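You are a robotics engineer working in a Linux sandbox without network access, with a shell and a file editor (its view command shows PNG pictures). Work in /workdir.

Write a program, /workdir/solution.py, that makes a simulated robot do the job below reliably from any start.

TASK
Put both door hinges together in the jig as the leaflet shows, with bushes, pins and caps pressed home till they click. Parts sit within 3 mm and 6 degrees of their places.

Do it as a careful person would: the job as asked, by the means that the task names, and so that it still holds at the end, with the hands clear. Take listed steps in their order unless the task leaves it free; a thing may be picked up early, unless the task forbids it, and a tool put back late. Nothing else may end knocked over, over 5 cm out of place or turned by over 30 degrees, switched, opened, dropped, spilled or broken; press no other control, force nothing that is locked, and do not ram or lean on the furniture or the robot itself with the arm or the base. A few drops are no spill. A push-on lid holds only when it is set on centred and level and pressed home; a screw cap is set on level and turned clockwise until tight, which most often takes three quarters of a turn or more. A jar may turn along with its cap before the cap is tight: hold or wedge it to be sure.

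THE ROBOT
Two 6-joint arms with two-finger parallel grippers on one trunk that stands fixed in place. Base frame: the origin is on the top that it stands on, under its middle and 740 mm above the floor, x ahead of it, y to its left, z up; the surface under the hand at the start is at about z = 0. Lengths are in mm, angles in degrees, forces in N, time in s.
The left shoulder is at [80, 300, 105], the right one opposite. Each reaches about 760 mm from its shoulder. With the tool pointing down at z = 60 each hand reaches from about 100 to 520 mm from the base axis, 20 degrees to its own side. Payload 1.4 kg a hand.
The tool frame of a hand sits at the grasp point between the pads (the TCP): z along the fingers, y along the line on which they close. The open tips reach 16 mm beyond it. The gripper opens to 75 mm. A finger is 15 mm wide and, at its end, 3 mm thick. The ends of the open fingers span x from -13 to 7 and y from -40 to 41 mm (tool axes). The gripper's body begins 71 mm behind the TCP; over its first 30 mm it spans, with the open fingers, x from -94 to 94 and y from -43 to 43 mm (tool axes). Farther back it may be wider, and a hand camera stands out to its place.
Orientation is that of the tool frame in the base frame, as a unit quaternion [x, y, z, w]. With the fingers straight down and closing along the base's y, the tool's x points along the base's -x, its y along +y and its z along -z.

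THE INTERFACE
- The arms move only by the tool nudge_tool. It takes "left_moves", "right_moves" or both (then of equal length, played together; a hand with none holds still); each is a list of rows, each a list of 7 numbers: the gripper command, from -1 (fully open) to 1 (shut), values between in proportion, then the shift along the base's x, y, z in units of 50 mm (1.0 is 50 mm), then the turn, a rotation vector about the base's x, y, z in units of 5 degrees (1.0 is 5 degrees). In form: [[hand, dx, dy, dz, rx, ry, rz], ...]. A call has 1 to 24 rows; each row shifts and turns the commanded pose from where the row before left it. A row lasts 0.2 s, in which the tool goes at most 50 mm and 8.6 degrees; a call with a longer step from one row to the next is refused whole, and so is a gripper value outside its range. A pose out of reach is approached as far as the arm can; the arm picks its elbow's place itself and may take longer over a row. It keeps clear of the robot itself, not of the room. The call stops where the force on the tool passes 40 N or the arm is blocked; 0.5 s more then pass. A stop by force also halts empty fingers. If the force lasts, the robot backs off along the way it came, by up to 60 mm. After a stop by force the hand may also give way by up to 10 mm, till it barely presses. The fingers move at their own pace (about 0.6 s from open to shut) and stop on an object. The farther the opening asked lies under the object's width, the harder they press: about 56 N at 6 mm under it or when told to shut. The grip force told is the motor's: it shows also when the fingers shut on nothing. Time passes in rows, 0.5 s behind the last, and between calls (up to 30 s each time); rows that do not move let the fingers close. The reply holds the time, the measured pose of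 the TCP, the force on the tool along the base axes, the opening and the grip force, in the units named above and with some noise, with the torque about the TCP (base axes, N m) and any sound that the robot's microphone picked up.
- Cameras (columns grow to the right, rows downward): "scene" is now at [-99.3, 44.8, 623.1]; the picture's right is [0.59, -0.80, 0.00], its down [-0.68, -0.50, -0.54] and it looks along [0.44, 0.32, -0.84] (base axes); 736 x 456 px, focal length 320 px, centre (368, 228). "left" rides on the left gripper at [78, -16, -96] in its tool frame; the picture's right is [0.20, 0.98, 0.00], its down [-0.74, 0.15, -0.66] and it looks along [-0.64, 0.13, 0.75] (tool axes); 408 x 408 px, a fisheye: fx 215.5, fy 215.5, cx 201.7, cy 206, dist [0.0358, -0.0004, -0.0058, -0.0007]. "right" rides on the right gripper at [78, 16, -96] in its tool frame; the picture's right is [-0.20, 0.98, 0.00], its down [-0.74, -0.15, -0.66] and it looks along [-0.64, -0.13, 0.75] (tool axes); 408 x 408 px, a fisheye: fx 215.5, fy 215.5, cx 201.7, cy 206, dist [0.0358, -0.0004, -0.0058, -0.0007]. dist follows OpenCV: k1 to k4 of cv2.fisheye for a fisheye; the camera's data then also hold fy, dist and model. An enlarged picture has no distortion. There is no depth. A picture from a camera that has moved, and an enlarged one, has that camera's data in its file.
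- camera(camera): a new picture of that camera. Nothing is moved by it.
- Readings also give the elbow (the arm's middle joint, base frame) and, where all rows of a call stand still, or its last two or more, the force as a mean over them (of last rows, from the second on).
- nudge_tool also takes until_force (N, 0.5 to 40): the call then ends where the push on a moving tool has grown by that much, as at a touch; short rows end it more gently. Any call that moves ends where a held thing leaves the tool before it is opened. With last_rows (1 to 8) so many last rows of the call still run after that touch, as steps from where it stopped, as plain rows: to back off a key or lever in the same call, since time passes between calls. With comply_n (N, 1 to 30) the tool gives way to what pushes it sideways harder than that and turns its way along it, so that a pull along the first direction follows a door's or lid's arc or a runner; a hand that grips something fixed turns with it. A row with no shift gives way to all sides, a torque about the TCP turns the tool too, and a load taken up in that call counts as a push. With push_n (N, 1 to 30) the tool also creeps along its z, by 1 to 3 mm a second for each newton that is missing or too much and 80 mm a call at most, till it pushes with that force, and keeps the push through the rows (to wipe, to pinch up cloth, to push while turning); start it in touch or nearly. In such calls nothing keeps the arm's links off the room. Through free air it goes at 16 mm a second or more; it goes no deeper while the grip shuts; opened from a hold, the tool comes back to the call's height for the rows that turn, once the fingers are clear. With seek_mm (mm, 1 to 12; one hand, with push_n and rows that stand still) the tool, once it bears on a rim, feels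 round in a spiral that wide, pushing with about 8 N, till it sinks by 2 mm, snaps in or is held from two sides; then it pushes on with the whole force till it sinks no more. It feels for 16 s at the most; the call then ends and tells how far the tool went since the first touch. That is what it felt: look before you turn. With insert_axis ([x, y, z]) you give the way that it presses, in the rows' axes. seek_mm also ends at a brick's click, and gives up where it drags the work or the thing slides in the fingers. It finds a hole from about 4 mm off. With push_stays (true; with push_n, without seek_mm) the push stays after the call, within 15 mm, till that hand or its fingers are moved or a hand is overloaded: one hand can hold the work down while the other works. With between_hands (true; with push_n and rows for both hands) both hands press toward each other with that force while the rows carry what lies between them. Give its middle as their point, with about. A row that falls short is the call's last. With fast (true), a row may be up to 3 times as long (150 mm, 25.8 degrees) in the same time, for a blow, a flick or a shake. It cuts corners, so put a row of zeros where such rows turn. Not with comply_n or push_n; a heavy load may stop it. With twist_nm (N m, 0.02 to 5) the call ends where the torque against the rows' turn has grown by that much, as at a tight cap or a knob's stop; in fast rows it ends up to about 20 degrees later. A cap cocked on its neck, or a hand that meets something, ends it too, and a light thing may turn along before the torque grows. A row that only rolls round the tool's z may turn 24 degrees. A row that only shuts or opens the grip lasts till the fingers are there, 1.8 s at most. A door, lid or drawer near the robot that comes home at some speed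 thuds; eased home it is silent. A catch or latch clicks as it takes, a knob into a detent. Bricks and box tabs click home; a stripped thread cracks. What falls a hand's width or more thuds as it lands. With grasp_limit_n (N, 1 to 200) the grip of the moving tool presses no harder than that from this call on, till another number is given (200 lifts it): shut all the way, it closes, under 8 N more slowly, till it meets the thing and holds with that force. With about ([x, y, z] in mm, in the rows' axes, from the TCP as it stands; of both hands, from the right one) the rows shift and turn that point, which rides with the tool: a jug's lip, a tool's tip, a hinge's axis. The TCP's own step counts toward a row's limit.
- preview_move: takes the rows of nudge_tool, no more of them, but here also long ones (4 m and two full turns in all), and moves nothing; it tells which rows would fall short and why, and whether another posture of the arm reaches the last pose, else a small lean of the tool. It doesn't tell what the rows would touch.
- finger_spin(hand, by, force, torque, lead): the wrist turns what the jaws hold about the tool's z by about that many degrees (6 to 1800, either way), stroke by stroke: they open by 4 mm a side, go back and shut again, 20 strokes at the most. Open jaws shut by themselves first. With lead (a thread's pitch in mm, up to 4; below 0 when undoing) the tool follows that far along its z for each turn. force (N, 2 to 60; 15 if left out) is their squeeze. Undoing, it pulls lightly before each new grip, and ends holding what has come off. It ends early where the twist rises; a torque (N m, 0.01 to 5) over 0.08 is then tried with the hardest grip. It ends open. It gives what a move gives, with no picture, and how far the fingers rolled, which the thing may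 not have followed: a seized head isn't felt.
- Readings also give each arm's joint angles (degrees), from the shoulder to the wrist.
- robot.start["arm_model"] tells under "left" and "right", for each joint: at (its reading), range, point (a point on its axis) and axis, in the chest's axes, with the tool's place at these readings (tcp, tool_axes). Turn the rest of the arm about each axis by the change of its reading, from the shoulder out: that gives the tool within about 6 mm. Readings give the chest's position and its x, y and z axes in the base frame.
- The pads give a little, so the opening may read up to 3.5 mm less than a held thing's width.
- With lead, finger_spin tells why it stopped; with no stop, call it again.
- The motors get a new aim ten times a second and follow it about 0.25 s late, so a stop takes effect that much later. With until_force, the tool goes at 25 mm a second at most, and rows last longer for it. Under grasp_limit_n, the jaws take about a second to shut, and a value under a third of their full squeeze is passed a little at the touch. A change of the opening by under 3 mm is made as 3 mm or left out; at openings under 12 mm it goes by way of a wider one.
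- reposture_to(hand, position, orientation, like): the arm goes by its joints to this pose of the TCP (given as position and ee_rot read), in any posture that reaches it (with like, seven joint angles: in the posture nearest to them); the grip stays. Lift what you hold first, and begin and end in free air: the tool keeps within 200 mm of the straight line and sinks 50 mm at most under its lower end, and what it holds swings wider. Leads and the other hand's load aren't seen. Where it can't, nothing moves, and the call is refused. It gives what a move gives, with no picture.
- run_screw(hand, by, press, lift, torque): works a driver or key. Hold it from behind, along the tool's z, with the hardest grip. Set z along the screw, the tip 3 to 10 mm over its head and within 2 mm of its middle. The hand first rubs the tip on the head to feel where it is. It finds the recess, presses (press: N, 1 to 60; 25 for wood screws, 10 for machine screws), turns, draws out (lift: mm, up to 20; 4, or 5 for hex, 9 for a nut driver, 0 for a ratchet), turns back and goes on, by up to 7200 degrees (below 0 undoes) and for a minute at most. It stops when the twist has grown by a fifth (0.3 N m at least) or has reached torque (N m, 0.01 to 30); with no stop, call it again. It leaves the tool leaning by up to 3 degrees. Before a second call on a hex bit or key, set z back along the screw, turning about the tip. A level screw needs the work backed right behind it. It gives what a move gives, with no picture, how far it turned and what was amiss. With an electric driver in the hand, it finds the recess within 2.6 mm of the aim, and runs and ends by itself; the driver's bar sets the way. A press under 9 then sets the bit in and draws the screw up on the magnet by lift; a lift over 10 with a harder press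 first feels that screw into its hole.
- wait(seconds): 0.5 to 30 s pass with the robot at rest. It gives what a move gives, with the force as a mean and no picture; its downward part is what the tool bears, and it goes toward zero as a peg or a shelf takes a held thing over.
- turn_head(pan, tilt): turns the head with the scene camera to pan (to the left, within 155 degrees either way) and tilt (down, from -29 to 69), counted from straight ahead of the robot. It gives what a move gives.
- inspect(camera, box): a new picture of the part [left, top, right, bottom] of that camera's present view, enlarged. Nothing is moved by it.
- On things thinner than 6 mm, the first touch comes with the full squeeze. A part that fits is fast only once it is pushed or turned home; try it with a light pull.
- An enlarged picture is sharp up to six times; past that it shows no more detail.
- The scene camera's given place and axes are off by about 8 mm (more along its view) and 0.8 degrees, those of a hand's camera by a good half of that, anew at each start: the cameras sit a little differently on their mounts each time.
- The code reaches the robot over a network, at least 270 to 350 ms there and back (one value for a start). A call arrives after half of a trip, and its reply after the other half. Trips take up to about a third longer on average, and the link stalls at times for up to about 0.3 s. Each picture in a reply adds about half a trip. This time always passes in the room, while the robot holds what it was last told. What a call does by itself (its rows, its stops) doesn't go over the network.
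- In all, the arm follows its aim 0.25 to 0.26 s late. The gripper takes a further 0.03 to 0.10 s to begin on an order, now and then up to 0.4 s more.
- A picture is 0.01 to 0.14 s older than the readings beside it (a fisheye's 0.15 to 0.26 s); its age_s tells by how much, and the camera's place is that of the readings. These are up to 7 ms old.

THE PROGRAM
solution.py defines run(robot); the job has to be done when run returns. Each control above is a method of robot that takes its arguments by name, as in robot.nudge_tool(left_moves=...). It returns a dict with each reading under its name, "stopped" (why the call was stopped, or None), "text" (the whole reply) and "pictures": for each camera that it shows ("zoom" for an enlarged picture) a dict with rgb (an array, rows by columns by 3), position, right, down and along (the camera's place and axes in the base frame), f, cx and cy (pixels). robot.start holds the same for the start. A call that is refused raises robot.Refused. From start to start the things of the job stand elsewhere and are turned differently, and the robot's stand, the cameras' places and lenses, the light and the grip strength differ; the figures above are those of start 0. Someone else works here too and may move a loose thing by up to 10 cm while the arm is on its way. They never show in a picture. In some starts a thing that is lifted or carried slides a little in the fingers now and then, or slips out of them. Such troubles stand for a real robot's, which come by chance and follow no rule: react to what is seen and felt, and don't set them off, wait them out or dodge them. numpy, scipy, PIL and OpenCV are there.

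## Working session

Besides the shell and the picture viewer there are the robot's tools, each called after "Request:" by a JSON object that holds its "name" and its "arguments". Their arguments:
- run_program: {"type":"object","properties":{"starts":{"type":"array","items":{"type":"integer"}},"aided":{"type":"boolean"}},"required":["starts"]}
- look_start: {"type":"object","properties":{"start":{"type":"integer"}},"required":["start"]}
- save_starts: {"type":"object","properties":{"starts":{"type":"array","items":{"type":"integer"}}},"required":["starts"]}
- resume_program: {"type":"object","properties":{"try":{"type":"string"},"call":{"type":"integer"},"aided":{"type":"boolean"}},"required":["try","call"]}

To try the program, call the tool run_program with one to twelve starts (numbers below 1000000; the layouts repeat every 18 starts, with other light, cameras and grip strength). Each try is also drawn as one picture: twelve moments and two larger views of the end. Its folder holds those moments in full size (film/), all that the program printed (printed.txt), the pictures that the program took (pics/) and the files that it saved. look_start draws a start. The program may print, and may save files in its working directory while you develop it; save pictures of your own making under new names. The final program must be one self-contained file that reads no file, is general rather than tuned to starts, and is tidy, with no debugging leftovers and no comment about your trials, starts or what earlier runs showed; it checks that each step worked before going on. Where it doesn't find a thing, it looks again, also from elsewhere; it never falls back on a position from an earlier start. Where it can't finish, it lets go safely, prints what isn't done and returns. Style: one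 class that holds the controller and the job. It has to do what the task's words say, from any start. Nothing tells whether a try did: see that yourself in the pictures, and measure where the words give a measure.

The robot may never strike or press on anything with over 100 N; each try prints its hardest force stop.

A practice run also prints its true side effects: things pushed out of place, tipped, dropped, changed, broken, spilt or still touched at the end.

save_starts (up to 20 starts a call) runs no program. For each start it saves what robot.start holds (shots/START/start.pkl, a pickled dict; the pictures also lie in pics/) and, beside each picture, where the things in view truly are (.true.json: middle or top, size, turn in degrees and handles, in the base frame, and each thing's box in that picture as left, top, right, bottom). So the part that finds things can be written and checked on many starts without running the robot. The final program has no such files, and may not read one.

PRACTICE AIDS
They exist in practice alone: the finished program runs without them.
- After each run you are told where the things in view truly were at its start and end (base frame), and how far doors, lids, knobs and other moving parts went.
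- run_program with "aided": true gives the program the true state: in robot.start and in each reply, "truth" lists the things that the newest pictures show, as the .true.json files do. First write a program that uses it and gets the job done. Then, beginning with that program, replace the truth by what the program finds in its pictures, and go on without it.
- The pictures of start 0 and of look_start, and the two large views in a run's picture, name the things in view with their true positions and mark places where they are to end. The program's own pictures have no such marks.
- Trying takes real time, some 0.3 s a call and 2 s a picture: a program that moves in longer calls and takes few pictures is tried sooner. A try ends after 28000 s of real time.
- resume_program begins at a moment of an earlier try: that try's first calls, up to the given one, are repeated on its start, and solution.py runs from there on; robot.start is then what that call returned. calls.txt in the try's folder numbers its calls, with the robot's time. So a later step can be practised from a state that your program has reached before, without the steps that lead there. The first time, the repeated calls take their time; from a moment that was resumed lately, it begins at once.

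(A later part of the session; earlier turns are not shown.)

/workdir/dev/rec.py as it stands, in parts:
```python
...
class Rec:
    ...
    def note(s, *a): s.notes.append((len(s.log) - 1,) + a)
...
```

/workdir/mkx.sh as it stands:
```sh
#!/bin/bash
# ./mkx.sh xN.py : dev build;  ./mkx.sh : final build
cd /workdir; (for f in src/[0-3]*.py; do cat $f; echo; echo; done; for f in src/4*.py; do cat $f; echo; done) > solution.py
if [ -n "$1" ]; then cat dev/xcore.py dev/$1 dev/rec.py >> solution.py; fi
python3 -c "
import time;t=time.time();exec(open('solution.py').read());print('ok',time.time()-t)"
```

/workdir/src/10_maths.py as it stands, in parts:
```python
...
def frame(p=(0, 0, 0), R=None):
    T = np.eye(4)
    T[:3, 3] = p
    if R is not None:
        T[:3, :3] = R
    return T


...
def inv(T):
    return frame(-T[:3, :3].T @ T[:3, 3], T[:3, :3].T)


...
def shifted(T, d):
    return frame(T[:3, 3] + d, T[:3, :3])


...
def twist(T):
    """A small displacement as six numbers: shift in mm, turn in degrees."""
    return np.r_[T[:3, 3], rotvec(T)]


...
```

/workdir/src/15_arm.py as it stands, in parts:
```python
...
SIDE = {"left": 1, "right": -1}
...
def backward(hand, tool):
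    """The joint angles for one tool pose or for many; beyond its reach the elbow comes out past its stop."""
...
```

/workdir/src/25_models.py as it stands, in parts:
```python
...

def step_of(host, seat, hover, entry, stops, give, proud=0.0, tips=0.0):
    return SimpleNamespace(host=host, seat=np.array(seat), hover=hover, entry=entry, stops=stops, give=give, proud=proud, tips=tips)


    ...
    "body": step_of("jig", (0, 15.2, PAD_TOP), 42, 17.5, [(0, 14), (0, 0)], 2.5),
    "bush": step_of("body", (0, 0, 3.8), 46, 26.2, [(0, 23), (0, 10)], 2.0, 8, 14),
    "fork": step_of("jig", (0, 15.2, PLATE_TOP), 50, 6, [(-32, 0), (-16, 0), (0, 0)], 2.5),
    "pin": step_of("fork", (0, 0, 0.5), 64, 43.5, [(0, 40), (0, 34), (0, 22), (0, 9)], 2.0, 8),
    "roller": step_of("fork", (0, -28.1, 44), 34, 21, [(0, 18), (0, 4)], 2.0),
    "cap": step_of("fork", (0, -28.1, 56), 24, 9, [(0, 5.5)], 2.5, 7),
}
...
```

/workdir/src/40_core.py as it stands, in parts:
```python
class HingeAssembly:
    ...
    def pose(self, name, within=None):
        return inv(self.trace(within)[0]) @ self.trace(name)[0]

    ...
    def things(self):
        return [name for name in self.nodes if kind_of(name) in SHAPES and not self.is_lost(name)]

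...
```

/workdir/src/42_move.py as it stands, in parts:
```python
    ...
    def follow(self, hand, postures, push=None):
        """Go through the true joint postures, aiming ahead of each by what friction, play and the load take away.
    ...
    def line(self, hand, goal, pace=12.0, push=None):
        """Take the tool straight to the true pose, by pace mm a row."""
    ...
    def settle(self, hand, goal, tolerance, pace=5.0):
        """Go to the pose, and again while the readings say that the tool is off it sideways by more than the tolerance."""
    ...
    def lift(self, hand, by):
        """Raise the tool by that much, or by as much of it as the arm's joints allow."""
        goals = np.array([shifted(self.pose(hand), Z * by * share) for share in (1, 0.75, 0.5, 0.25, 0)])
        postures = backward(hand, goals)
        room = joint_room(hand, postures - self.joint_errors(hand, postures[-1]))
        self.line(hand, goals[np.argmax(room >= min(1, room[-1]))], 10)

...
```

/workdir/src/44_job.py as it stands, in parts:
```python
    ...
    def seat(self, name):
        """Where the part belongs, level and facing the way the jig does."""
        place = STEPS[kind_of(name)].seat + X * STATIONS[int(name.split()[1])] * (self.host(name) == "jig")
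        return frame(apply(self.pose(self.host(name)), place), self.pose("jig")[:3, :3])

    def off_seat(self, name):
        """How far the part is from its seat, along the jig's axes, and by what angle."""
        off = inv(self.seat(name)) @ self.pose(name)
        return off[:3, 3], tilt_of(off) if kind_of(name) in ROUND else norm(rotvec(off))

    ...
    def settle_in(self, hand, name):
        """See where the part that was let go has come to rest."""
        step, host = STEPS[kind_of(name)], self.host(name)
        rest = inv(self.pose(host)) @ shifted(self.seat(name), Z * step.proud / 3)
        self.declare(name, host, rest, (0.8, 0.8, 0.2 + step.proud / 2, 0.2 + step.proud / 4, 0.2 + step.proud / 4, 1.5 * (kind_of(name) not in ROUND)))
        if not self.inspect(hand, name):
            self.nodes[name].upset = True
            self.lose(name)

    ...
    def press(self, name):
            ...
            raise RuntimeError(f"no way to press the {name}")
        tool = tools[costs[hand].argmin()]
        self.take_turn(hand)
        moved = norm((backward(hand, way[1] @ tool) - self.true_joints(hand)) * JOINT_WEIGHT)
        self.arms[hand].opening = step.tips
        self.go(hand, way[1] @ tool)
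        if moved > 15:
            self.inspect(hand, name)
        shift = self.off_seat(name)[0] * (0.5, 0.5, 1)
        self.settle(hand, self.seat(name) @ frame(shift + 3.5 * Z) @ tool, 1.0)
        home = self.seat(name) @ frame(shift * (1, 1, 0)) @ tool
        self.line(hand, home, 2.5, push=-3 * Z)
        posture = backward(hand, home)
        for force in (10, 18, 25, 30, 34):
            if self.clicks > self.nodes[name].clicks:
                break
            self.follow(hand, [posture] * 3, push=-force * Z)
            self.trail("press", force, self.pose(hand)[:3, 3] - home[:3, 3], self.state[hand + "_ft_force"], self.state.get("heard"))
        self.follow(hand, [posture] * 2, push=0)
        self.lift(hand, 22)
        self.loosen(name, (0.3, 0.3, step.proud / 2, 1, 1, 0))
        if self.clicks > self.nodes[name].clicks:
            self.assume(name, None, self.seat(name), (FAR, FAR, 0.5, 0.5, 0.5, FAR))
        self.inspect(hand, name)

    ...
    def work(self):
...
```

View /workdir/runs/020_start0/film.png

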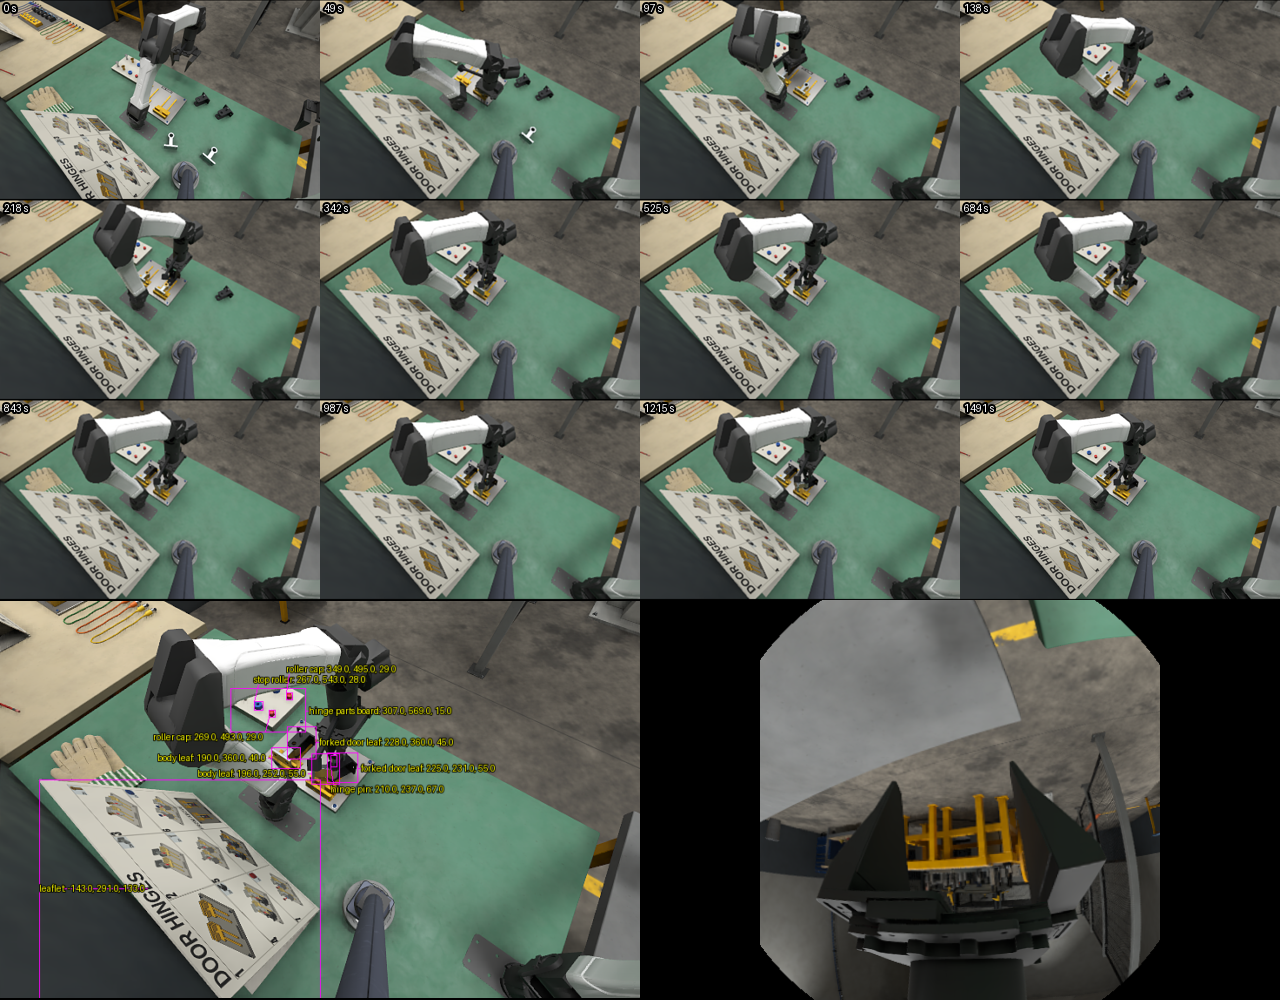

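```bash
cd /workdir; grep -v "settle\|   #" runs/020_start1/log.txt | cut -c1-160 | grep -n "DONE\|!!\|pin\|feed\|press" | cut -d: -f2- | awk '/DONE fork 1/{p=1} p||/DONE|!!/' | head -90; cat dev/show.py
```

```text
#57 DONE body 0 94.9
#77 DONE body 1 130.1
#122 DONE bush 0 226.9
#156 DONE bush 1 279.9
#190 DONE fork 0 350.4
#219 DONE fork 1 415.9
#219 pick pin 0 right 5.092269431909077 18 [ 2.62 -9.77 29.92]
#243 feed 1.2 lag 0.4 [0.07 0.57 0.37] [-0.4, 0.5, 0.3]
#244 feed 1.2 lag 1.4 [0.12 0.95 1.37] [0.6, 2.5, 0.8]
#245 feed 2.4 lag -0.9 [ 0.26  1.09 -0.88] [0.3, -0.1, 0.1]
#246 feed 1.2 lag 3.8 [0.27 1.34 3.76] [1.2, 1.9, 4.8]
#247 feed 2.4 lag 3.1 [-0.54  0.76  3.06] [-0.7, -2.7, 0.8]
#248 feed 3.6 lag 3.3 [-0.04  1.25  3.34] [-0.4, -3.4, -0.8]
#249 feed 0 lag 3.0 [-0.17  0.8   2.98] [-1.5, -3.4, -0.7]
#260 feed 1.2 lag -2.3 [-0.01  0.86 -2.27] [0.6, 4.0, 1.1]
#261 feed 1.2 lag -3.0 [ 0.02  0.81 -2.99] [1.5, 3.5, 0.9]
#262 feed 1.2 lag 2.8 [-0.32  1.1   2.76] [1.1, 2.2, 5.7]
#263 feed 2.4 lag 2.1 [-0.6   0.68  2.07] [-1.3, -2.9, 0.3]
#264 feed 3.6 lag 2.1 [-0.56  0.56  2.06] [0.1, -0.8, 2.6]
#265 feed 0 lag 1.7 [-1.08  0.48  1.68] [-0.9, -2.8, -0.3]
#271 feed 1.2 lag -0.4 [ 0.7   0.06 -0.36] [-0.3, 0.6, 0.3]
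#272 feed 1.2 lag -2.2 [ 0.52  0.17 -2.15] [-0.1, -3.5, -1.9]
#273 feed 1.2 lag 2.4 [0.38 0.7  2.41] [1.1, 1.5, 5.8]
#274 feed 2.4 lag 1.7 [-0.26  0.61  1.71] [-0.3, -0.1, 1.3]
#275 feed 3.6 lag 1.9 [-0.48  1.06  1.89] [-1.7, -5.0, 0.9]
#276 feed 0 lag 1.3 [-0.69  0.67  1.34] [0.1, -2.0, -0.7]
#286 feed 1.2 lag -2.3 [-0.41  0.71 -2.32] [0.8, 2.4, 0.0]
#287 feed 1.2 lag -1.5 [-0.14  0.46 -1.49] [1.5, 2.9, 1.3]
#288 feed 1.2 lag 2.2 [-0.48  0.34  2.25] [-1.0, -1.5, 1.2]
#289 feed 2.4 lag 2.4 [-0.88  0.11  2.36] [-0.7, -2.2, 1.7]
#290 feed 3.6 lag 2.4 [-0.99 -0.09  2.36] [-1.0, -3.8, -0.7]
#291 feed 0 lag 2.6 [-1.32  0.51  2.61] [-1.3, -3.1, -1.0]
#293 !! pin 0 the pin 0 doesn't go in
#302 feed 1.2 lag -0.4 [-0.49  1.4  -0.43] [0.8, 1.7, 0.9]
#303 feed 1.2 lag -2.0 [-0.41  1.17 -2.03] [0.8, 2.0, 1.1]
#304 feed 1.2 lag 2.7 [-0.56  1.06  2.67] [1.0, 2.3, 5.2]
#305 feed 2.4 lag 2.7 [-0.64  0.84  2.69] [0.6, -1.7, 0.2]
#306 feed 3.6 lag 2.6 [-0.92  1.07  2.59] [-0.4, -3.9, -0.4]
#307 feed 0 lag 2.5 [-0.72  0.86  2.49] [-0.9, -5.1, 0.4]
#315 feed 1.2 lag -2.8 [ 0.27  0.75 -2.81] [0.8, 0.6, 0.3]
#316 feed 1.2 lag -2.9 [ 0.43  0.56 -2.87] [1.1, 2.5, 0.2]
#317 feed 1.2 lag 2.9 [-0.29  1.2   2.86] [1.3, 1.9, 5.5]
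#318 feed 2.4 lag 2.2 [-0.3   0.98  2.23] [-0.9, -3.7, -0.3]
#319 feed 3.6 lag 2.2 [-0.36  0.99  2.22] [0.5, -3.7, -0.7]
#320 feed 0 lag 2.5 [-0.13  0.09  2.47] [-1.2, -3.0, -0.3]
#332 feed 1.2 lag -1.8 [ 0.06  1.01 -1.8 ] [0.7, 1.3, 1.0]
#333 feed 1.2 lag -2.3 [-0.    0.9  -2.26] [-0.2, -1.2, -0.5]
#334 feed 1.2 lag 3.2 [0.02 1.03 3.16] [0.0, 0.2, 3.6]
#335 feed 2.4 lag 2.5 [-0.38  0.7   2.48] [-0.7, -3.0, 0.6]
#336 feed 3.6 lag 2.8 [0.02 1.03 2.84] [-0.2, -3.3, -0.9]
#337 feed 0 lag 2.6 [-0.37  1.25  2.63] [-1.4, -5.0, 0.5]
#345 feed 1.2 lag -3.3 [-0.44  0.76 -3.3 ] [1.1, 2.6, 0.7]
#346 feed 1.2 lag -0.8 [ 0.25  1.04 -0.82] [0.3, 0.7, 2.5]
#347 feed 1.2 lag 2.9 [-0.29  0.99  2.86] [0.0, 2.8, 5.5]
#348 feed 2.4 lag 3.0 [-1.07  1.91  3.  ] [0.4, -3.3, -0.2]
#349 feed 3.6 lag 2.6 [-1.1   1.01  2.64] [-0.2, -3.4, -2.0]
#350 feed 0 lag 2.8 [-0.8   1.35  2.8 ] [-0.7, -3.3, -0.4]
#352 !! pin 0 the pin 0 doesn't go in
#359 feed 1.2 lag -0.6 [ 0.44  0.51 -0.61] [0.2, 0.2, 0.3]
#360 feed 1.2 lag -0.2 [ 0.62  0.54 -0.17] [0.7, 0.0, -0.1]
#361 feed 1.2 lag 3.3 [-0.06  1.05  3.35] [0.8, 2.1, 5.5]
#362 feed 2.4 lag 2.6 [-0.28  0.83  2.62] [-0.9, -2.8, -0.3]
#363 feed 3.6 lag 2.6 [-0.63  0.84  2.62] [-0.4, -3.3, 0.4]
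#364 feed 0 lag 2.6 [-0.58  0.83  2.61] [0.2, -3.3, 0.4]
#372 feed 1.2 lag -2.6 [-0.25  0.74 -2.62] [1.0, 2.6, 0.8]
#373 feed 1.2 lag -0.8 [-0.01  0.69 -0.76] [-0.2, 1.7, 1.2]
#374 feed 1.2 lag 1.5 [0.18 0.93 1.51] [1.4, 2.4, 3.9]
#375 feed 2.4 lag 1.2 [-0.9   0.83  1.21] [0.1, -3.9, -1.1]
#376 feed 3.6 lag 1.4 [-0.71  1.2   1.39] [-2.3, -4.2, -1.9]
#377 feed 0 lag 0.9 [-0.82  0.76  0.94] [-1.6, -4.6, -1.4]
#378 feed 1.2 lag 8.4 [-0.58  0.78  8.37] [0.1, 1.5, 8.5]
#379 feed 2.4 lag 8.6 [-0.95  0.76  8.58] [-1.2, -2.8, 2.1]
#380 feed 3.6 lag 8.4 [-1.18  0.35  8.43] [-0.5, -3.4, 3.9]
#381 feed 0 lag 8.6 [-1.41  1.29  8.61] [-0.7, -4.1, 2.1]
#390 feed 1.2 lag -1.1 [ 0.27  0.69 -1.09] [0.7, -0.6, -0.5]
#391 feed 1.2 lag -1.8 [ 0.44  0.74 -1.85] [0.3, -0.1, 0.1]
#392 feed 1.2 lag 2.8 [-0.12  0.69  2.8 ] [1.4, 2.1, 4.7]
#393 feed 2.4 lag 2.7 [-0.52  0.61  2.7 ] [0.4, -2.4, -0.4]
#394 feed 3.6 lag 2.6 [-0.62  0.61  2.6 ] [-0.1, -2.9, -0.8]
#395 feed 0 lag 2.9 [-0.56  1.23  2.87] [-1.0, -3.0, 0.1]
#402 feed 1.2 lag -2.9 [-0.22  0.81 -2.92] [1.3, 1.9, 0.8]
#403 feed 1.2 lag -1.2 [-0.4  1.1 -1.2] [2.7, 4.0, 1.9]
#404 feed 1.2 lag 2.6 [-0.1   0.74  2.62] [0.4, 0.8, 5.4]
#405 feed 2.4 lag 2.4 [-0.43  0.94  2.42] [-0.7, -1.5, -0.1]
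#406 feed 3.6 lag 2.4 [-0.75  1.02  2.42] [-0.5, -2.1, 1.4]
#407 feed 0 lag 2.4 [-0.86  0.82  2.42] [0.1, -3.1, -0.4]
#409 !! pin 0 the pin 0 doesn't go in
#419 feed 1.2 lag -2.8 [-0.11  0.78 -2.76] [-1.8, -1.8, -1.0]
#420 feed 1.2 lag -3.1 [-0.06  0.98 -3.1 ] [0.1, 1.1, 0.6]
#421 feed 1.2 lag 1.1 [-0.45  0.71  1.1 ] [0.6, 3.0, 4.3]
"""show.py run first last [cols scale] : overlays of the observations between two calls"""
from lib import *
run=sys.argv[1]; a,b=int(sys.argv[2]),int(sys.argv[3]); cols=int(sys.argv[4]) if len(sys.argv)>4 else 4; sc=float(sys.argv[5]) if len(sys.argv)>5 else 1
d,log,notes=rlog(run); idx=[i for i,(n,k,r) in enumerate(log) if n in('inspect','camera') and 'refused' not in r]
fs=[f for f in sorted(glob.glob(d+'/pics/*.png'),key=lambda f:int(f.split('/')[-1].split('_')[0])) if not f.split('/')[-1].startswith('000')]; ims=[]
for i,f in zip(idx,fs):
    if not a<=i<=b: continue
    N=[n for n in notes if n[0]==i and n[1]=='observe']; v=load(f)
    items={n[2]:(finger_shape(round(2*n[7])/2) if n[2] in SIDE else SHAPES[kind_of(n[2])],n[4]) for n in N}
    if N and N[0][8][0]!='s' and N[0][8].split()[0] not in items: items['f']=(finger_shape(round(2*N[0][7])/2),N[0][6][N[0][8].split()[0]])
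    im=overlay(v,list(items.values()) if 'raw' not in sys.argv else [],sc,.6); cv2.putText(im,'%d '%i+' '.join('%s %.2f'%(n[2],n[5]) for n in N),(3,12),0,.4,(255,0,255)); ims.append(im)
sheet(ims,'view/a.png',cols); print(len(ims))
```

```bash
cd /workdir/dev; grep -n "def rlog" -A8 lib.py; python3 show.py 020_start0 192 235 4 0.8 raw; sed -n '/#191 pick/,/#235/p' ../runs/020_start0/log.txt | cut -c1-150
```

```text
56:def rlog(run):
57-    d=glob.glob(f'/workdir/runs/{run}_*')[0]; log,notes=pickle.load(open(d+'/log.pkl','rb')); return d,log,notes
58-def tool_of(r,h): return frame(r[h+'_position'],Rotation.from_quat(r[h+'_ee_rot']).as_matrix())
59-def angles(r,h):
60-    q=r[h+'_joint angles']; s=SIDE[h]; return np.array([-s*q[0],q[1],q[3]-90,q[4],s*(q[5]-90),-s*q[6]])
61-def jac(h,q):
62-    F=chain(h,q); p=F[-1][:3,3]; A=[T[:3,ax] for T,(o,ax) in zip(F,LINKS)]
63-    return np.array([np.r_[np.cross(a,p-T[:3,3]),a] for a,T in zip(A,F)]).T
64-def gtorque(h,q):
#191 pick pin 0 left 6.736237015985244 18 [ -3.93  -9.48 -44.88]
   #193 see pin 0     found 0.83 n 123 surprise  1.6 [-0.1  -2.07  0.71  0.31 -0.5  -0.27]
   #195 see pin 0     found 0.84 n 121 surprise  1.0 [-1.03  0.61  0.58  0.14  0.07  0.06]
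   #195 see left      found 0.67 n  98 surprise 13.9 [ 1.81 -0.49 -1.56  0.    0.06  0.02]
#196 settle [-1.08  0.72 -2.54]
#197 settle [ 0.06 -0.54 -1.91]
#198 settle [-0.42 -1.14 -1.04]
#199 settle [ 0.68  0.65 -2.06]
#200 gripped 16.5 [-0.74  0.7   2.3  -0.09  0.04  0.14]
   #203 see pin 0     found 0.84 n 113 surprise  5.8 [ 2.32 -1.04 -1.13 -0.78 -1.41 -0.22]
   #205 see jig       found 0.75 n 243 surprise  1.8 [ 0.94 -0.24  0.09  0.04 -0.2   0.17]
   #205 see fork 0    found 0.77 n 266 surprise  1.8 [ 0.19 -0.41 -0.68 -0.    0.09  0.2 ]
   #205 see pin 0     found 0.87 n 114 surprise  1.6 [ 0.52 -0.36 -0.71 -0.11  0.08  0.31]
#205 off seat [ 0.72  0.66 62.68] 0.26016994428702295 in hand [  6.17   0.73  57.71  -3.67   7.83 -45.13]
#206 settle [-1.16  0.54 -0.17]
#207 settle [-1.23  0.37 -0.75]
#208 settle [-0.03  0.18 -1.45]
#209 settle [-0.85  0.65  0.07]
   #210 see jig       found 0.78 n 195 surprise  1.8 [-0.13 -0.81  0.3  -0.03  0.05  0.02]
   #210 see fork 0    found 0.81 n 196 surprise  1.3 [ 0.15 -0.27 -0.38  0.02  0.02  0.16]
   #210 see pin 0     found 0.85 n 114 surprise  2.1 [ 0.21 -0.24 -0.54 -0.04  0.16  0.14]
#210 off seat [ 0.71  1.4  46.2 ] 0.05413271833833322 in hand [  6.17   0.7   57.88  -3.64   7.93 -45.26]
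#211 settle [-0.37  0.49 -0.76]
   #212 see jig       found 0.80 n 189 surprise  2.2 [-0.06  0.63 -0.09  0.13  0.05 -0.09]
   #212 see fork 0    found 0.79 n 199 surprise  1.0 [ 0.2  -0.23 -0.51  0.02 -0.02  0.06]
   #212 see pin 0     found 0.86 n 114 surprise  0.3 [ 0.26 -0.17 -0.33 -0.04  0.03  0.1 ]
#212 off seat [ 0.68 -0.51 45.75] 0.395906625742912 in hand [  6.11   0.71  57.96  -3.63   7.92 -45.36]
#213 feed 1.2 lag -1.8 [ 0.1   0.48 -1.81] [0.0, -0.7, 0.4]
#214 feed 1.2 lag -1.6 [ 0.32  0.67 -1.58] [0.5, 0.2, 0.9]
#215 feed 1.2 lag 3.2 [0.03 0.68 3.24] [0.7, 0.9, 5.9]
#216 feed 2.4 lag 2.1 [0.05 0.66 2.07] [-0.3, -1.6, 4.3]
#217 feed 3.6 lag 1.4 [-0.57  0.67  1.38] [1.1, -2.4, 2.1]
#218 feed 0 lag 0.2 [-0.39  0.38  0.19] [0.6, -2.0, 1.5]
#219 feed 1.2 lag 8.8 [-0.87  0.48  8.77] [0.3, 0.2, 12.4]
#220 feed 2.4 lag 8.5 [-0.91  1.02  8.52] [-0.4, -0.1, 10.0]
#221 feed 3.6 lag 8.0 [-1.    0.81  8.04] [0.1, -1.0, 10.7]
#222 feed 0 lag 6.2 [-1.2   0.71  6.25] [0.9, 0.3, 6.6]
#225 settle [-2.67  1.01 -4.09]
#226 settle [-2.56  1.16 -3.62]
#227 settle [-2.37  0.62 -2.93]
#228 settle [-2.48  1.06 -3.03]
   #229 see jig       found 0.63 n 182 surprise  1.3 [ 0.29 -1.28  0.18 -0.18 -0.08  0.08]
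   #229 see fork 0    found 0.34 n 186 surprise  2.5 [-0.02  0.16  0.4  -0.09  0.07  0.17]
   #229 see pin 0     found 0.57 n 115 surprise 18.0 [ 1.25 -1.33 -0.13 -1.42 -1.41  0.07]
#229 !! unseen pin 0 [True, False]
#229 off seat [ 1.54  2.46 43.29] 1.2925450789990192 in hand [  4.43   0.69  58.23  -2.87   6.09 -45.46]
#230 settle [-2.28  0.93 -3.68]
#231 settle [-2.14  0.69 -2.94]
#232 settle [-2.18  1.03 -2.22]
#233 settle [-2.23  0.88 -2.18]
   #234 see jig       found 0.68 n 168 surprise  2.2 [ 0.35  0.97  0.22  0.12 -0.04  0.17]
   #234 see fork 0    found 0.38 n 182 surprise  8.0 [ 0.62 -1.61 -2.52  0.01 -0.07  0.19]
   #234 see pin 0     found 0.55 n 116 surprise  1.1 [ 0.12 -0.11  0.21 -0.29 -0.33  0.2 ]
#234 !! unseen pin 0 [True, False]
#234 off seat [ 0.79  1.71 44.32] 0.24440937804029636 in hand [  4.13   0.7   58.21  -2.73   5.69 -45.66]
#235 settle [-2.07  1.06 -3.4 ]Traceback (most recent call last):
  File "/workdir/dev/show.py", line 4, in <module>
    d,log,notes=rlog(run); idx=[i for i,(n,k,r) in enumerate(log) if n in('inspect','camera') and 'refused' not in r]
                ~~~~^^^^^
  File "/workdir/dev/lib.py", line 57, in rlog
    d=glob.glob(f'/workdir/runs/{run}_*')[0]; log,notes=pickle.load(open(d+'/log.pkl','rb')); return d,log,notes
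      ~~~~~~~~~~~~~~~~~~~~~~~~~~~~~~~~~~~^^^
IndexError: list index out of range
```

```bash
cd /workdir/dev; sed -i "s#glob.glob(f'/workdir/runs/{run}_\*')\[0\]#(glob.glob(f'/workdir/runs/{run}')+glob.glob(f'/workdir/runs/{run}_*'))[0]#" lib.py; python3 show.py 020_start0 192 235 4 0.8 raw; ls ../runs/020_start0/pics | sed -n '60,90p' | tr '\n' ' '
```

```text
8
1019_zoom.png 101_zoom.json 101_zoom.png 1021_zoom.json 1021_zoom.png 1035_zoom.json 1035_zoom.png 1040_zoom.json 1040_zoom.png 1045_zoom.json 1045_zoom.png 104_zoom.json 104_zoom.png 1055_zoom.json 1055_zoom.png 1057_zoom.json 1057_zoom.png 1060_zoom.json 1060_zoom.png 106_zoom.json 106_zoom.png 1073_zoom.json 1073_zoom.png 113_zoom.json 113_zoom.png 124_zoom.json 124_zoom.png 126_zoom.json 126_zoom.png 128_zoom.json 128_zoom.png 
```

View /workdir/dev/view/a.png

```text
The path /workdir/dev/view/a.png does not exist. Please provide a valid path.
```

```bash
cd /workdir/dev; cat lib.py | head -56; ls -la ../view/a.png
```

```text
import glob,json,sys,pickle,time
for _f in sorted(glob.glob('/workdir/src/[0-3]*.py')): exec(compile(open(_f).read(),_f,'exec'))
np.set_printoptions(precision=2,suppress=True,linewidth=170)
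def load(path):
    path=path[:-4] if path.endswith('.png') else path
    d=json.load(open(path+'.json')); d['rgb']=cv2.imread(path+'.png')[:,:,::-1].copy()
    return mkview(d)
def mkview(picture):
    u, _, v = np.linalg.svd(np.array([picture["right"], picture["down"], picture["along"]], float).T)
    rgb = cv2.GaussianBlur(np.asarray(picture["rgb"], np.float32), (0, 0), 0.8)
    V=view_of(rgb,float(picture['f']),np.array([picture["cx"], picture["cy"]], float) - 0.5,np.full(rgb.shape[:2],1e6,np.float32)); V.pose=frame(picture["position"], u @ v); return V
def zooms(run): return sorted(glob.glob(f'/workdir/runs/{run}_*/pics/*zoom.png'))
def overlay(view,items,sc=1,gamma=.7):
    im=cv2.resize((255*(view.rgb[:,:,::-1]/255.)**gamma).astype(np.uint8),None,fx=sc,fy=sc,interpolation=cv2.INTER_CUBIC)
    for k,(m,T) in enumerate(items):
        l=outline(view,m,T,[x for j,x in enumerate(items) if j!=k])
        for (u,v),a in zip((l.uv+.5)*sc-.5,l.alone):
            cv2.circle(im,(int(u*16),int(v*16)),10,[(255,0,255) if a else (0,0,255),(255,255,0),(0,255,0),(0,255,255),(255,128,0)][k%5],-1,cv2.LINE_AA,4)
    return im
def sheet(ims,out,cols=4):
    H=max(i.shape[0] for i in ims);W=max(i.shape[1] for i in ims)
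    M=np.zeros(((len(ims)+cols-1)//cols*H,cols*W,3),np.uint8)
    for k,i in enumerate(ims): M[k//cols*H:k//cols*H+i.shape[0],k%cols*W:k%cols*W+i.shape[1]]=i
    cv2.imwrite('/workdir/'+out,M)
def shapefit(views,make,par,free,poses,rounds=(4,3,3,2,2),others=None,sig=(30,30,30,10,10,10),priors=None,shared=False,each=False):
    """joint fit of shape numbers and poses; model derivative by nearest outline point"""
    from scipy.spatial import cKDTree
    par=dict(par); poses=list(poses); others=others or [()]*len(views); priors=priors or list(poses)
    for reach in rounds:
        nf=len(free); Js=[];rs=[]
        for n,(v,o) in enumerate(zip(views,others)):
            if each: m=make(par,n); ms=[make({**par,k:par[k]+.05},n) for k in free]
            elif n==0: m=make(par); ms=[make({**par,k:par[k]+.05}) for k in free]
            poses[n]=refine(v,m,poses[n],priors[n],sig,o,(reach,)).pose if not shared else poses[n]
            T=poses[n]; l=outline(v,m,T,o); off,st=edge_peaks(v,l,reach); vote=st*np.exp(-.5*(off/(.45*reach))**2)
            e=(vote*off).sum(1)/(vote.sum(1)+1e-9); w=np.sqrt(vote.max(1)*l.weight)
            J=np.zeros((len(e),nf+6*len(views)))
            for j,mm in enumerate(ms):
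                l2=outline(v,mm,T,o); d,i=cKDTree(np.c_[l2.P,l2.normal*3]).query(np.c_[l.P,l.normal*3])
                J[:,j]=np.where(d<.4,((l2.uv[i]-l.uv)*l.normal).sum(1)/.05,0)
            C=apply(T,l.P); g=np.c_[l.normal,-(l.normal*C[:,:2]).sum(1)/C[:,2]]*(v.f/C[:,2:])@T[:3,:3]
            k=0 if shared else n
            J[:,nf+6*k:nf+6*k+6]=np.c_[g,np.radians(np.cross(l.P,g))]
            Js.append(J*w[:,None]);rs.append(e*w)
        J=np.vstack(Js);r=np.concatenate(rs);A=J.T@J+np.diag(np.r_[np.full(nf,1.),np.tile(1/np.array(sig,float)**2*.1,len(views))]);d=np.linalg.solve(A,J.T@r)
        for j,k in enumerate(free): par[k]+=float(np.clip(d[j],-.8,.8))
        poses=[T@screw(d[nf+6*(0 if shared else n):][:6]) for n,T in enumerate(poses)]
    sd=np.sqrt(np.diag(np.linalg.inv(A)))*.4
    print('rms %.2f'%r.std(),' '.join('%s=%.2f~%.2f'%(k,par[k],sd[j]) for j,k in enumerate(free)))
    return par,poses

def unfish(p,f=400,c=(204,150),size=408):
    K=np.array([[p['f'],0,p['cx']-.5],[0,p['fy'],p['cy']-.5],[0,0,1]]); N=np.array([[f,0,c[0]-.5],[0,f,c[1]-.5],[0,0,1]])
    m=cv2.fisheye.initUndistortRectifyMap(K,np.array(p['dist'],float),np.eye(3),N,(size,size),cv2.CV_32FC1)
    return {**p,'rgb':cv2.remap(p['rgb'],*m,cv2.INTER_CUBIC),'f':f,'cx':c[0],'cy':c[1]}
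def rlog(run):
-rw-r--r-- 1 agent agent 1091635 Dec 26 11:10 ../view/a.png
```

View /workdir/view/a.png

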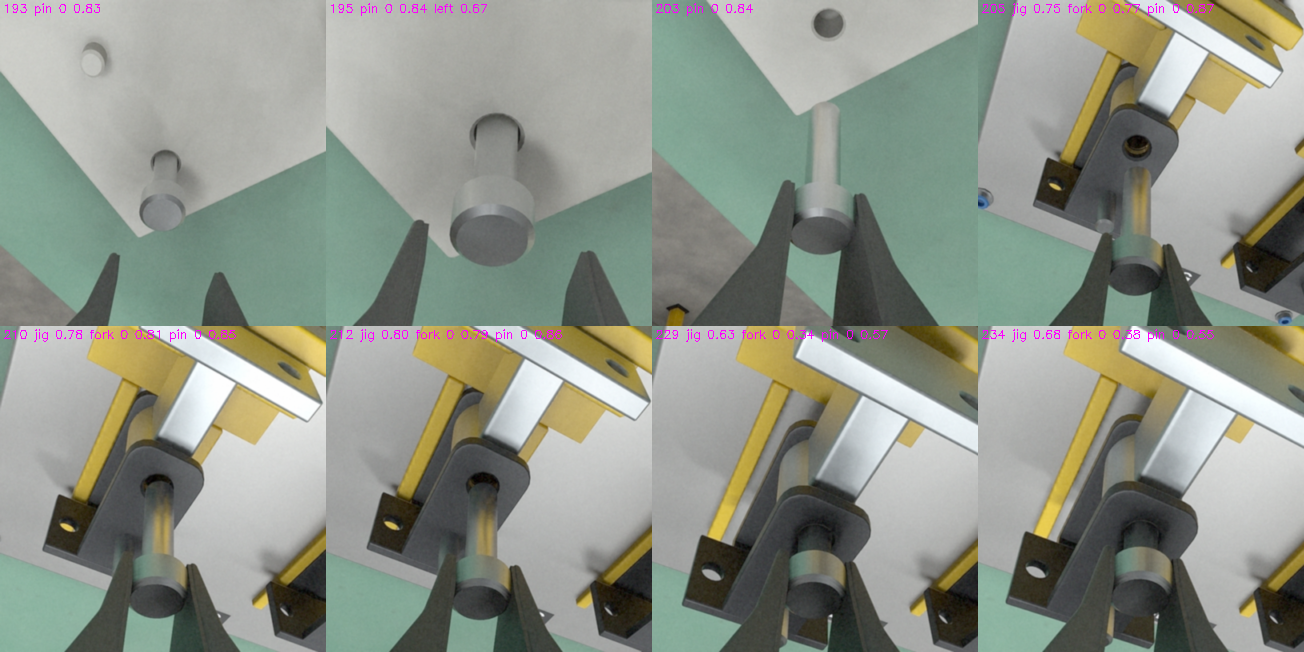

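```bash
cd /workdir; python3 - <<'E'
import re
p='src/44_job.py'; s=open(p).read()
old=s[s.index("        shift = self.off_seat(name)[0] * (0.5, 0.5, 1)"):s.index("        self.lift(hand, 22)\n")]
new='''        shift = self.off_seat(name)[0] * (0.5, 0.5, 1)
        touch = self.seat(name) @ frame(shift) @ tool
        self.settle(hand, shifted(touch, 3.5 * Z), 1.0)
        self.line(hand, touch, 2.5, push=-3 * Z)
        for force in (10, 18, 24, 28, 31, 33, 35, 35):
            if self.clicks > self.nodes[name].clicks:
                break
            touch[2, 3] = min(touch[2, 3], self.pose(hand)[2, 3])
            self.follow(hand, [backward(hand, touch)] * 3, push=-force * Z)
            self.trail("press", force, self.pose(hand)[:3, 3] - (self.seat(name) @ tool)[:3, 3], self.state[hand + "_ft_force"], self.state.get("heard"))
        touch[2, 3] = self.pose(hand)[2, 3]
        self.follow(hand, [backward(hand, touch)] * 2, push=0)
'''
s=s.replace(old,new)
s=s.replace("Z * step.proud / 3)","Z * step.rest)").replace("0.2 + step.proud / 2, 0.2 + step.proud / 4, 0.2 + step.proud / 4,","0.2 + 3 * snaps, 0.2 + 1.5 * snaps, 0.2 + 1.5 * snaps,")
s=s.replace("        rest = inv(self.pose(host)) @","        snaps = step.proud > 0\n        rest = inv(self.pose(host)) @")
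open(p,'w').write(s)
p='src/25_models.py'; s=open(p).read()
s=s.replace("def step_of(host, seat, hover, entry, stops, give, proud=0.0, tips=0.0):","def step_of(host, seat, hover, entry, stops, give, proud=0.0, rest=0.0, tips=0.0):").replace("proud=proud, tips=tips)","proud=proud, rest=rest, tips=tips)")
s=s.replace("[(0, 23), (0, 10)], 2.0, 8, 14)","[(0, 23), (0, 10)], 2.0, 8, 1.2, 14)")
s=s.replace("[(0, 40), (0, 34), (0, 22), (0, 9)], 2.0, 8)","[(0, 40), (0, 34), (0, 27)], 3.0, 30, 25)")
s=s.replace("[(0, 5.5)], 2.5, 7)","[(0, 7.5)], 3.0, 9, 5)")
open(p,'w').write(s)
E
cat > dev/xcore.py <<'E'

class Abort(BaseException): pass
class Dev(HingeAssembly):
    errors=0
    def trail(s,what,*a):
        if what=='observe':
            view,name,prior,fit,surprise=a
            print('   #%d see %-9s found %.2f n %3d surprise %4.1f'%(len(s.robot.log)-1,name,fit.found,fit.count,surprise),twist(inv(prior)@fit.pose) if surprise>=0 else (s.pose(view.camera)@fit.pose)[:3,3])
            s.robot.note('observe',name,prior,fit.pose,fit.found,{n:s.pose(n,view.camera) for n in s.things()+list(SIDE)},s.state[view.source+'_gripper_width'] if view.source in SIDE else 0,view.camera)
        else: print('#%d'%(len(s.robot.log)-1),what,*a)
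        if what=='DONE': s.errors=0
        if what.startswith('!!'):
            s.errors+=1
            if s.errors>=globals().get('PATIENCE',5): raise Abort('%s %s'%(what,a))
E
cat > dev/x5.py <<'E'

WATCHDOG=700
def main(robot):
    d=Dev(robot)
    try: d.work()
    except (RuntimeError,Abort) as e: print('!! GAVE UP',e)
    print('!! done',len(d.done))
E
./mkx.sh x5.py
```

```text
ok 0.9094271659851074
```

Request:
{"name": "run_program", "arguments": {"starts": [0,1]}}

```text
start 0: the program ran to its end; ended at 576 s after 389 calls; force stops 0; side effects: none; picture: runs/021_start0/film.png
truly, at the start (base frame, mm): body leaf middle [82.0, 121.0, 22.0], turned 122.0 degrees; forked door leaf middle [346.0, 115.0, 33.0], turned 62.0 degrees; stop roller middle [347.0, 545.0, 28.0], turned -89.0 degrees; body leaf middle [136.0, -45.0, 22.0], turned 84.0 degrees; forked door leaf middle [344.0, -7.0, 33.0], turned 61.0 degrees; stop roller middle [267.0, 543.0, 28.0], turned -89.0 degrees; hinge bush middle [346.0, 595.0, 36.0], turned -89.0 degrees; hinge pin middle [345.0, 645.0, 32.0], turned -89.0 degrees; roller cap middle [349.0, 495.0, 29.0], turned -89.0 degrees; hinge bush middle [266.0, 593.0, 36.0], turned -89.0 degrees; hinge pin middle [265.0, 643.0, 32.0], turned -89.0 degrees; roller cap middle [269.0, 493.0, 29.0], turned -89.0 degrees; hinge parts board middle [307.0, 569.0, 15.0], turned 91.0 degrees
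truly, at the end (base frame, mm): body leaf middle [190.0, 240.0, 40.0], turned 90.0 degrees; forked door leaf middle [228.0, 240.0, 45.0], turned 90.0 degrees; stop roller middle [238.0, 240.0, 62.0], turned -123.0 degrees; body leaf middle [190.0, 360.0, 40.0], turned 90.0 degrees; forked door leaf middle [228.0, 360.0, 45.0], turned 90.0 degrees; stop roller middle [238.0, 361.0, 62.0], turned -92.0 degrees; hinge bush middle [210.0, 360.0, 36.0], turned -80.0 degrees; hinge pin middle [210.0, 240.0, 40.0], turned -127.0 degrees; roller cap middle [238.0, 360.0, 75.0], turned -70.0 degrees; hinge bush middle [210.0, 240.0, 36.0], turned -149.0 degrees; hinge pin middle [210.0, 360.0, 40.0], turned -100.0 degrees; roller cap middle [238.0, 240.0, 75.0], turned -119.0 degrees; work gloves middle [-149.0, 762.0, 13.0], turned 82.0 degrees; hinge parts board middle [307.0, 568.0, 15.0], turned 91.0 degrees; leaflet middle [-143.0, 291.0, 133.0], turned 87.0 degrees
!! done 12
real 320 s, cpu 66 s, 390 calls

start 1: the program ran to its end; ended at 1129 s after 723 calls; force stops 0; side effects: dh door1 is still touched; picture: runs/021_start1/film.png
truly, at the start (base frame, mm): body leaf middle [286.0, 191.0, 22.0], turned -93.0 degrees; forked door leaf middle [26.0, 162.0, 33.0], turned -68.0 degrees; stop roller middle [210.0, -361.0, 28.0], turned 120.0 degrees; body leaf middle [289.0, 295.0, 22.0], turned -125.0 degrees; forked door leaf middle [152.0, 156.0, 33.0], turned -55.0 degrees; stop roller middle [279.0, -320.0, 28.0], turned 120.0 degrees; hinge bush middle [235.0, -404.0, 36.0], turned 120.0 degrees; hinge pin middle [260.0, -447.0, 32.0], turned 120.0 degrees; roller cap middle [185.0, -317.0, 29.0], turned 120.0 degrees; hinge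 bush middle [304.0, -364.0, 36.0], turned 120.0 degrees; hinge pin middle [329.0, -407.0, 32.0], turned 120.0 degrees; roller cap middle [254.0, -277.0, 29.0], turned 120.0 degrees; hinge parts board middle [257.0, -362.0, 15.0], turned -60.0 degrees; leaflet middle [510.0, -56.0, 133.0], turned -95.0 degrees; work gloves middle [549.0, -512.0, 13.0], turned -98.0 degrees
truly, at the end (base frame, mm): body leaf middle [210.0, 10.0, 40.0], turned -90.0 degrees; forked door leaf middle [172.0, 10.0, 45.0], turned -90.0 degrees; stop roller middle [210.0, -361.0, 28.0], turned 120.0 degrees; body leaf middle [210.0, -110.0, 40.0], turned -90.0 degrees; forked door leaf middle [142.0, -108.0, 51.0], turned -90.0 degrees; stop roller middle [279.0, -320.0, 28.0], turned 120.0 degrees; hinge pin middle [260.0, -447.0, 32.0], turned 120.0 degrees; roller cap middle [185.0, -317.0, 29.0], turned 120.0 degrees; hinge pin middle [329.0, -407.0, 32.0], turned 120.0 degrees; roller cap middle [254.0, -277.0, 29.0], turned 120.0 degrees; hinge parts board middle [257.0, -362.0, 15.0], turned -60.0 degrees; leaflet middle [510.0, -56.0, 133.0], turned -95.0 degrees
!! GAVE UP !! ('fork 1', RuntimeError("the fork 1 doesn't go in"))
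!! done 5
real 546 s, cpu 72 s, 724 calls
```

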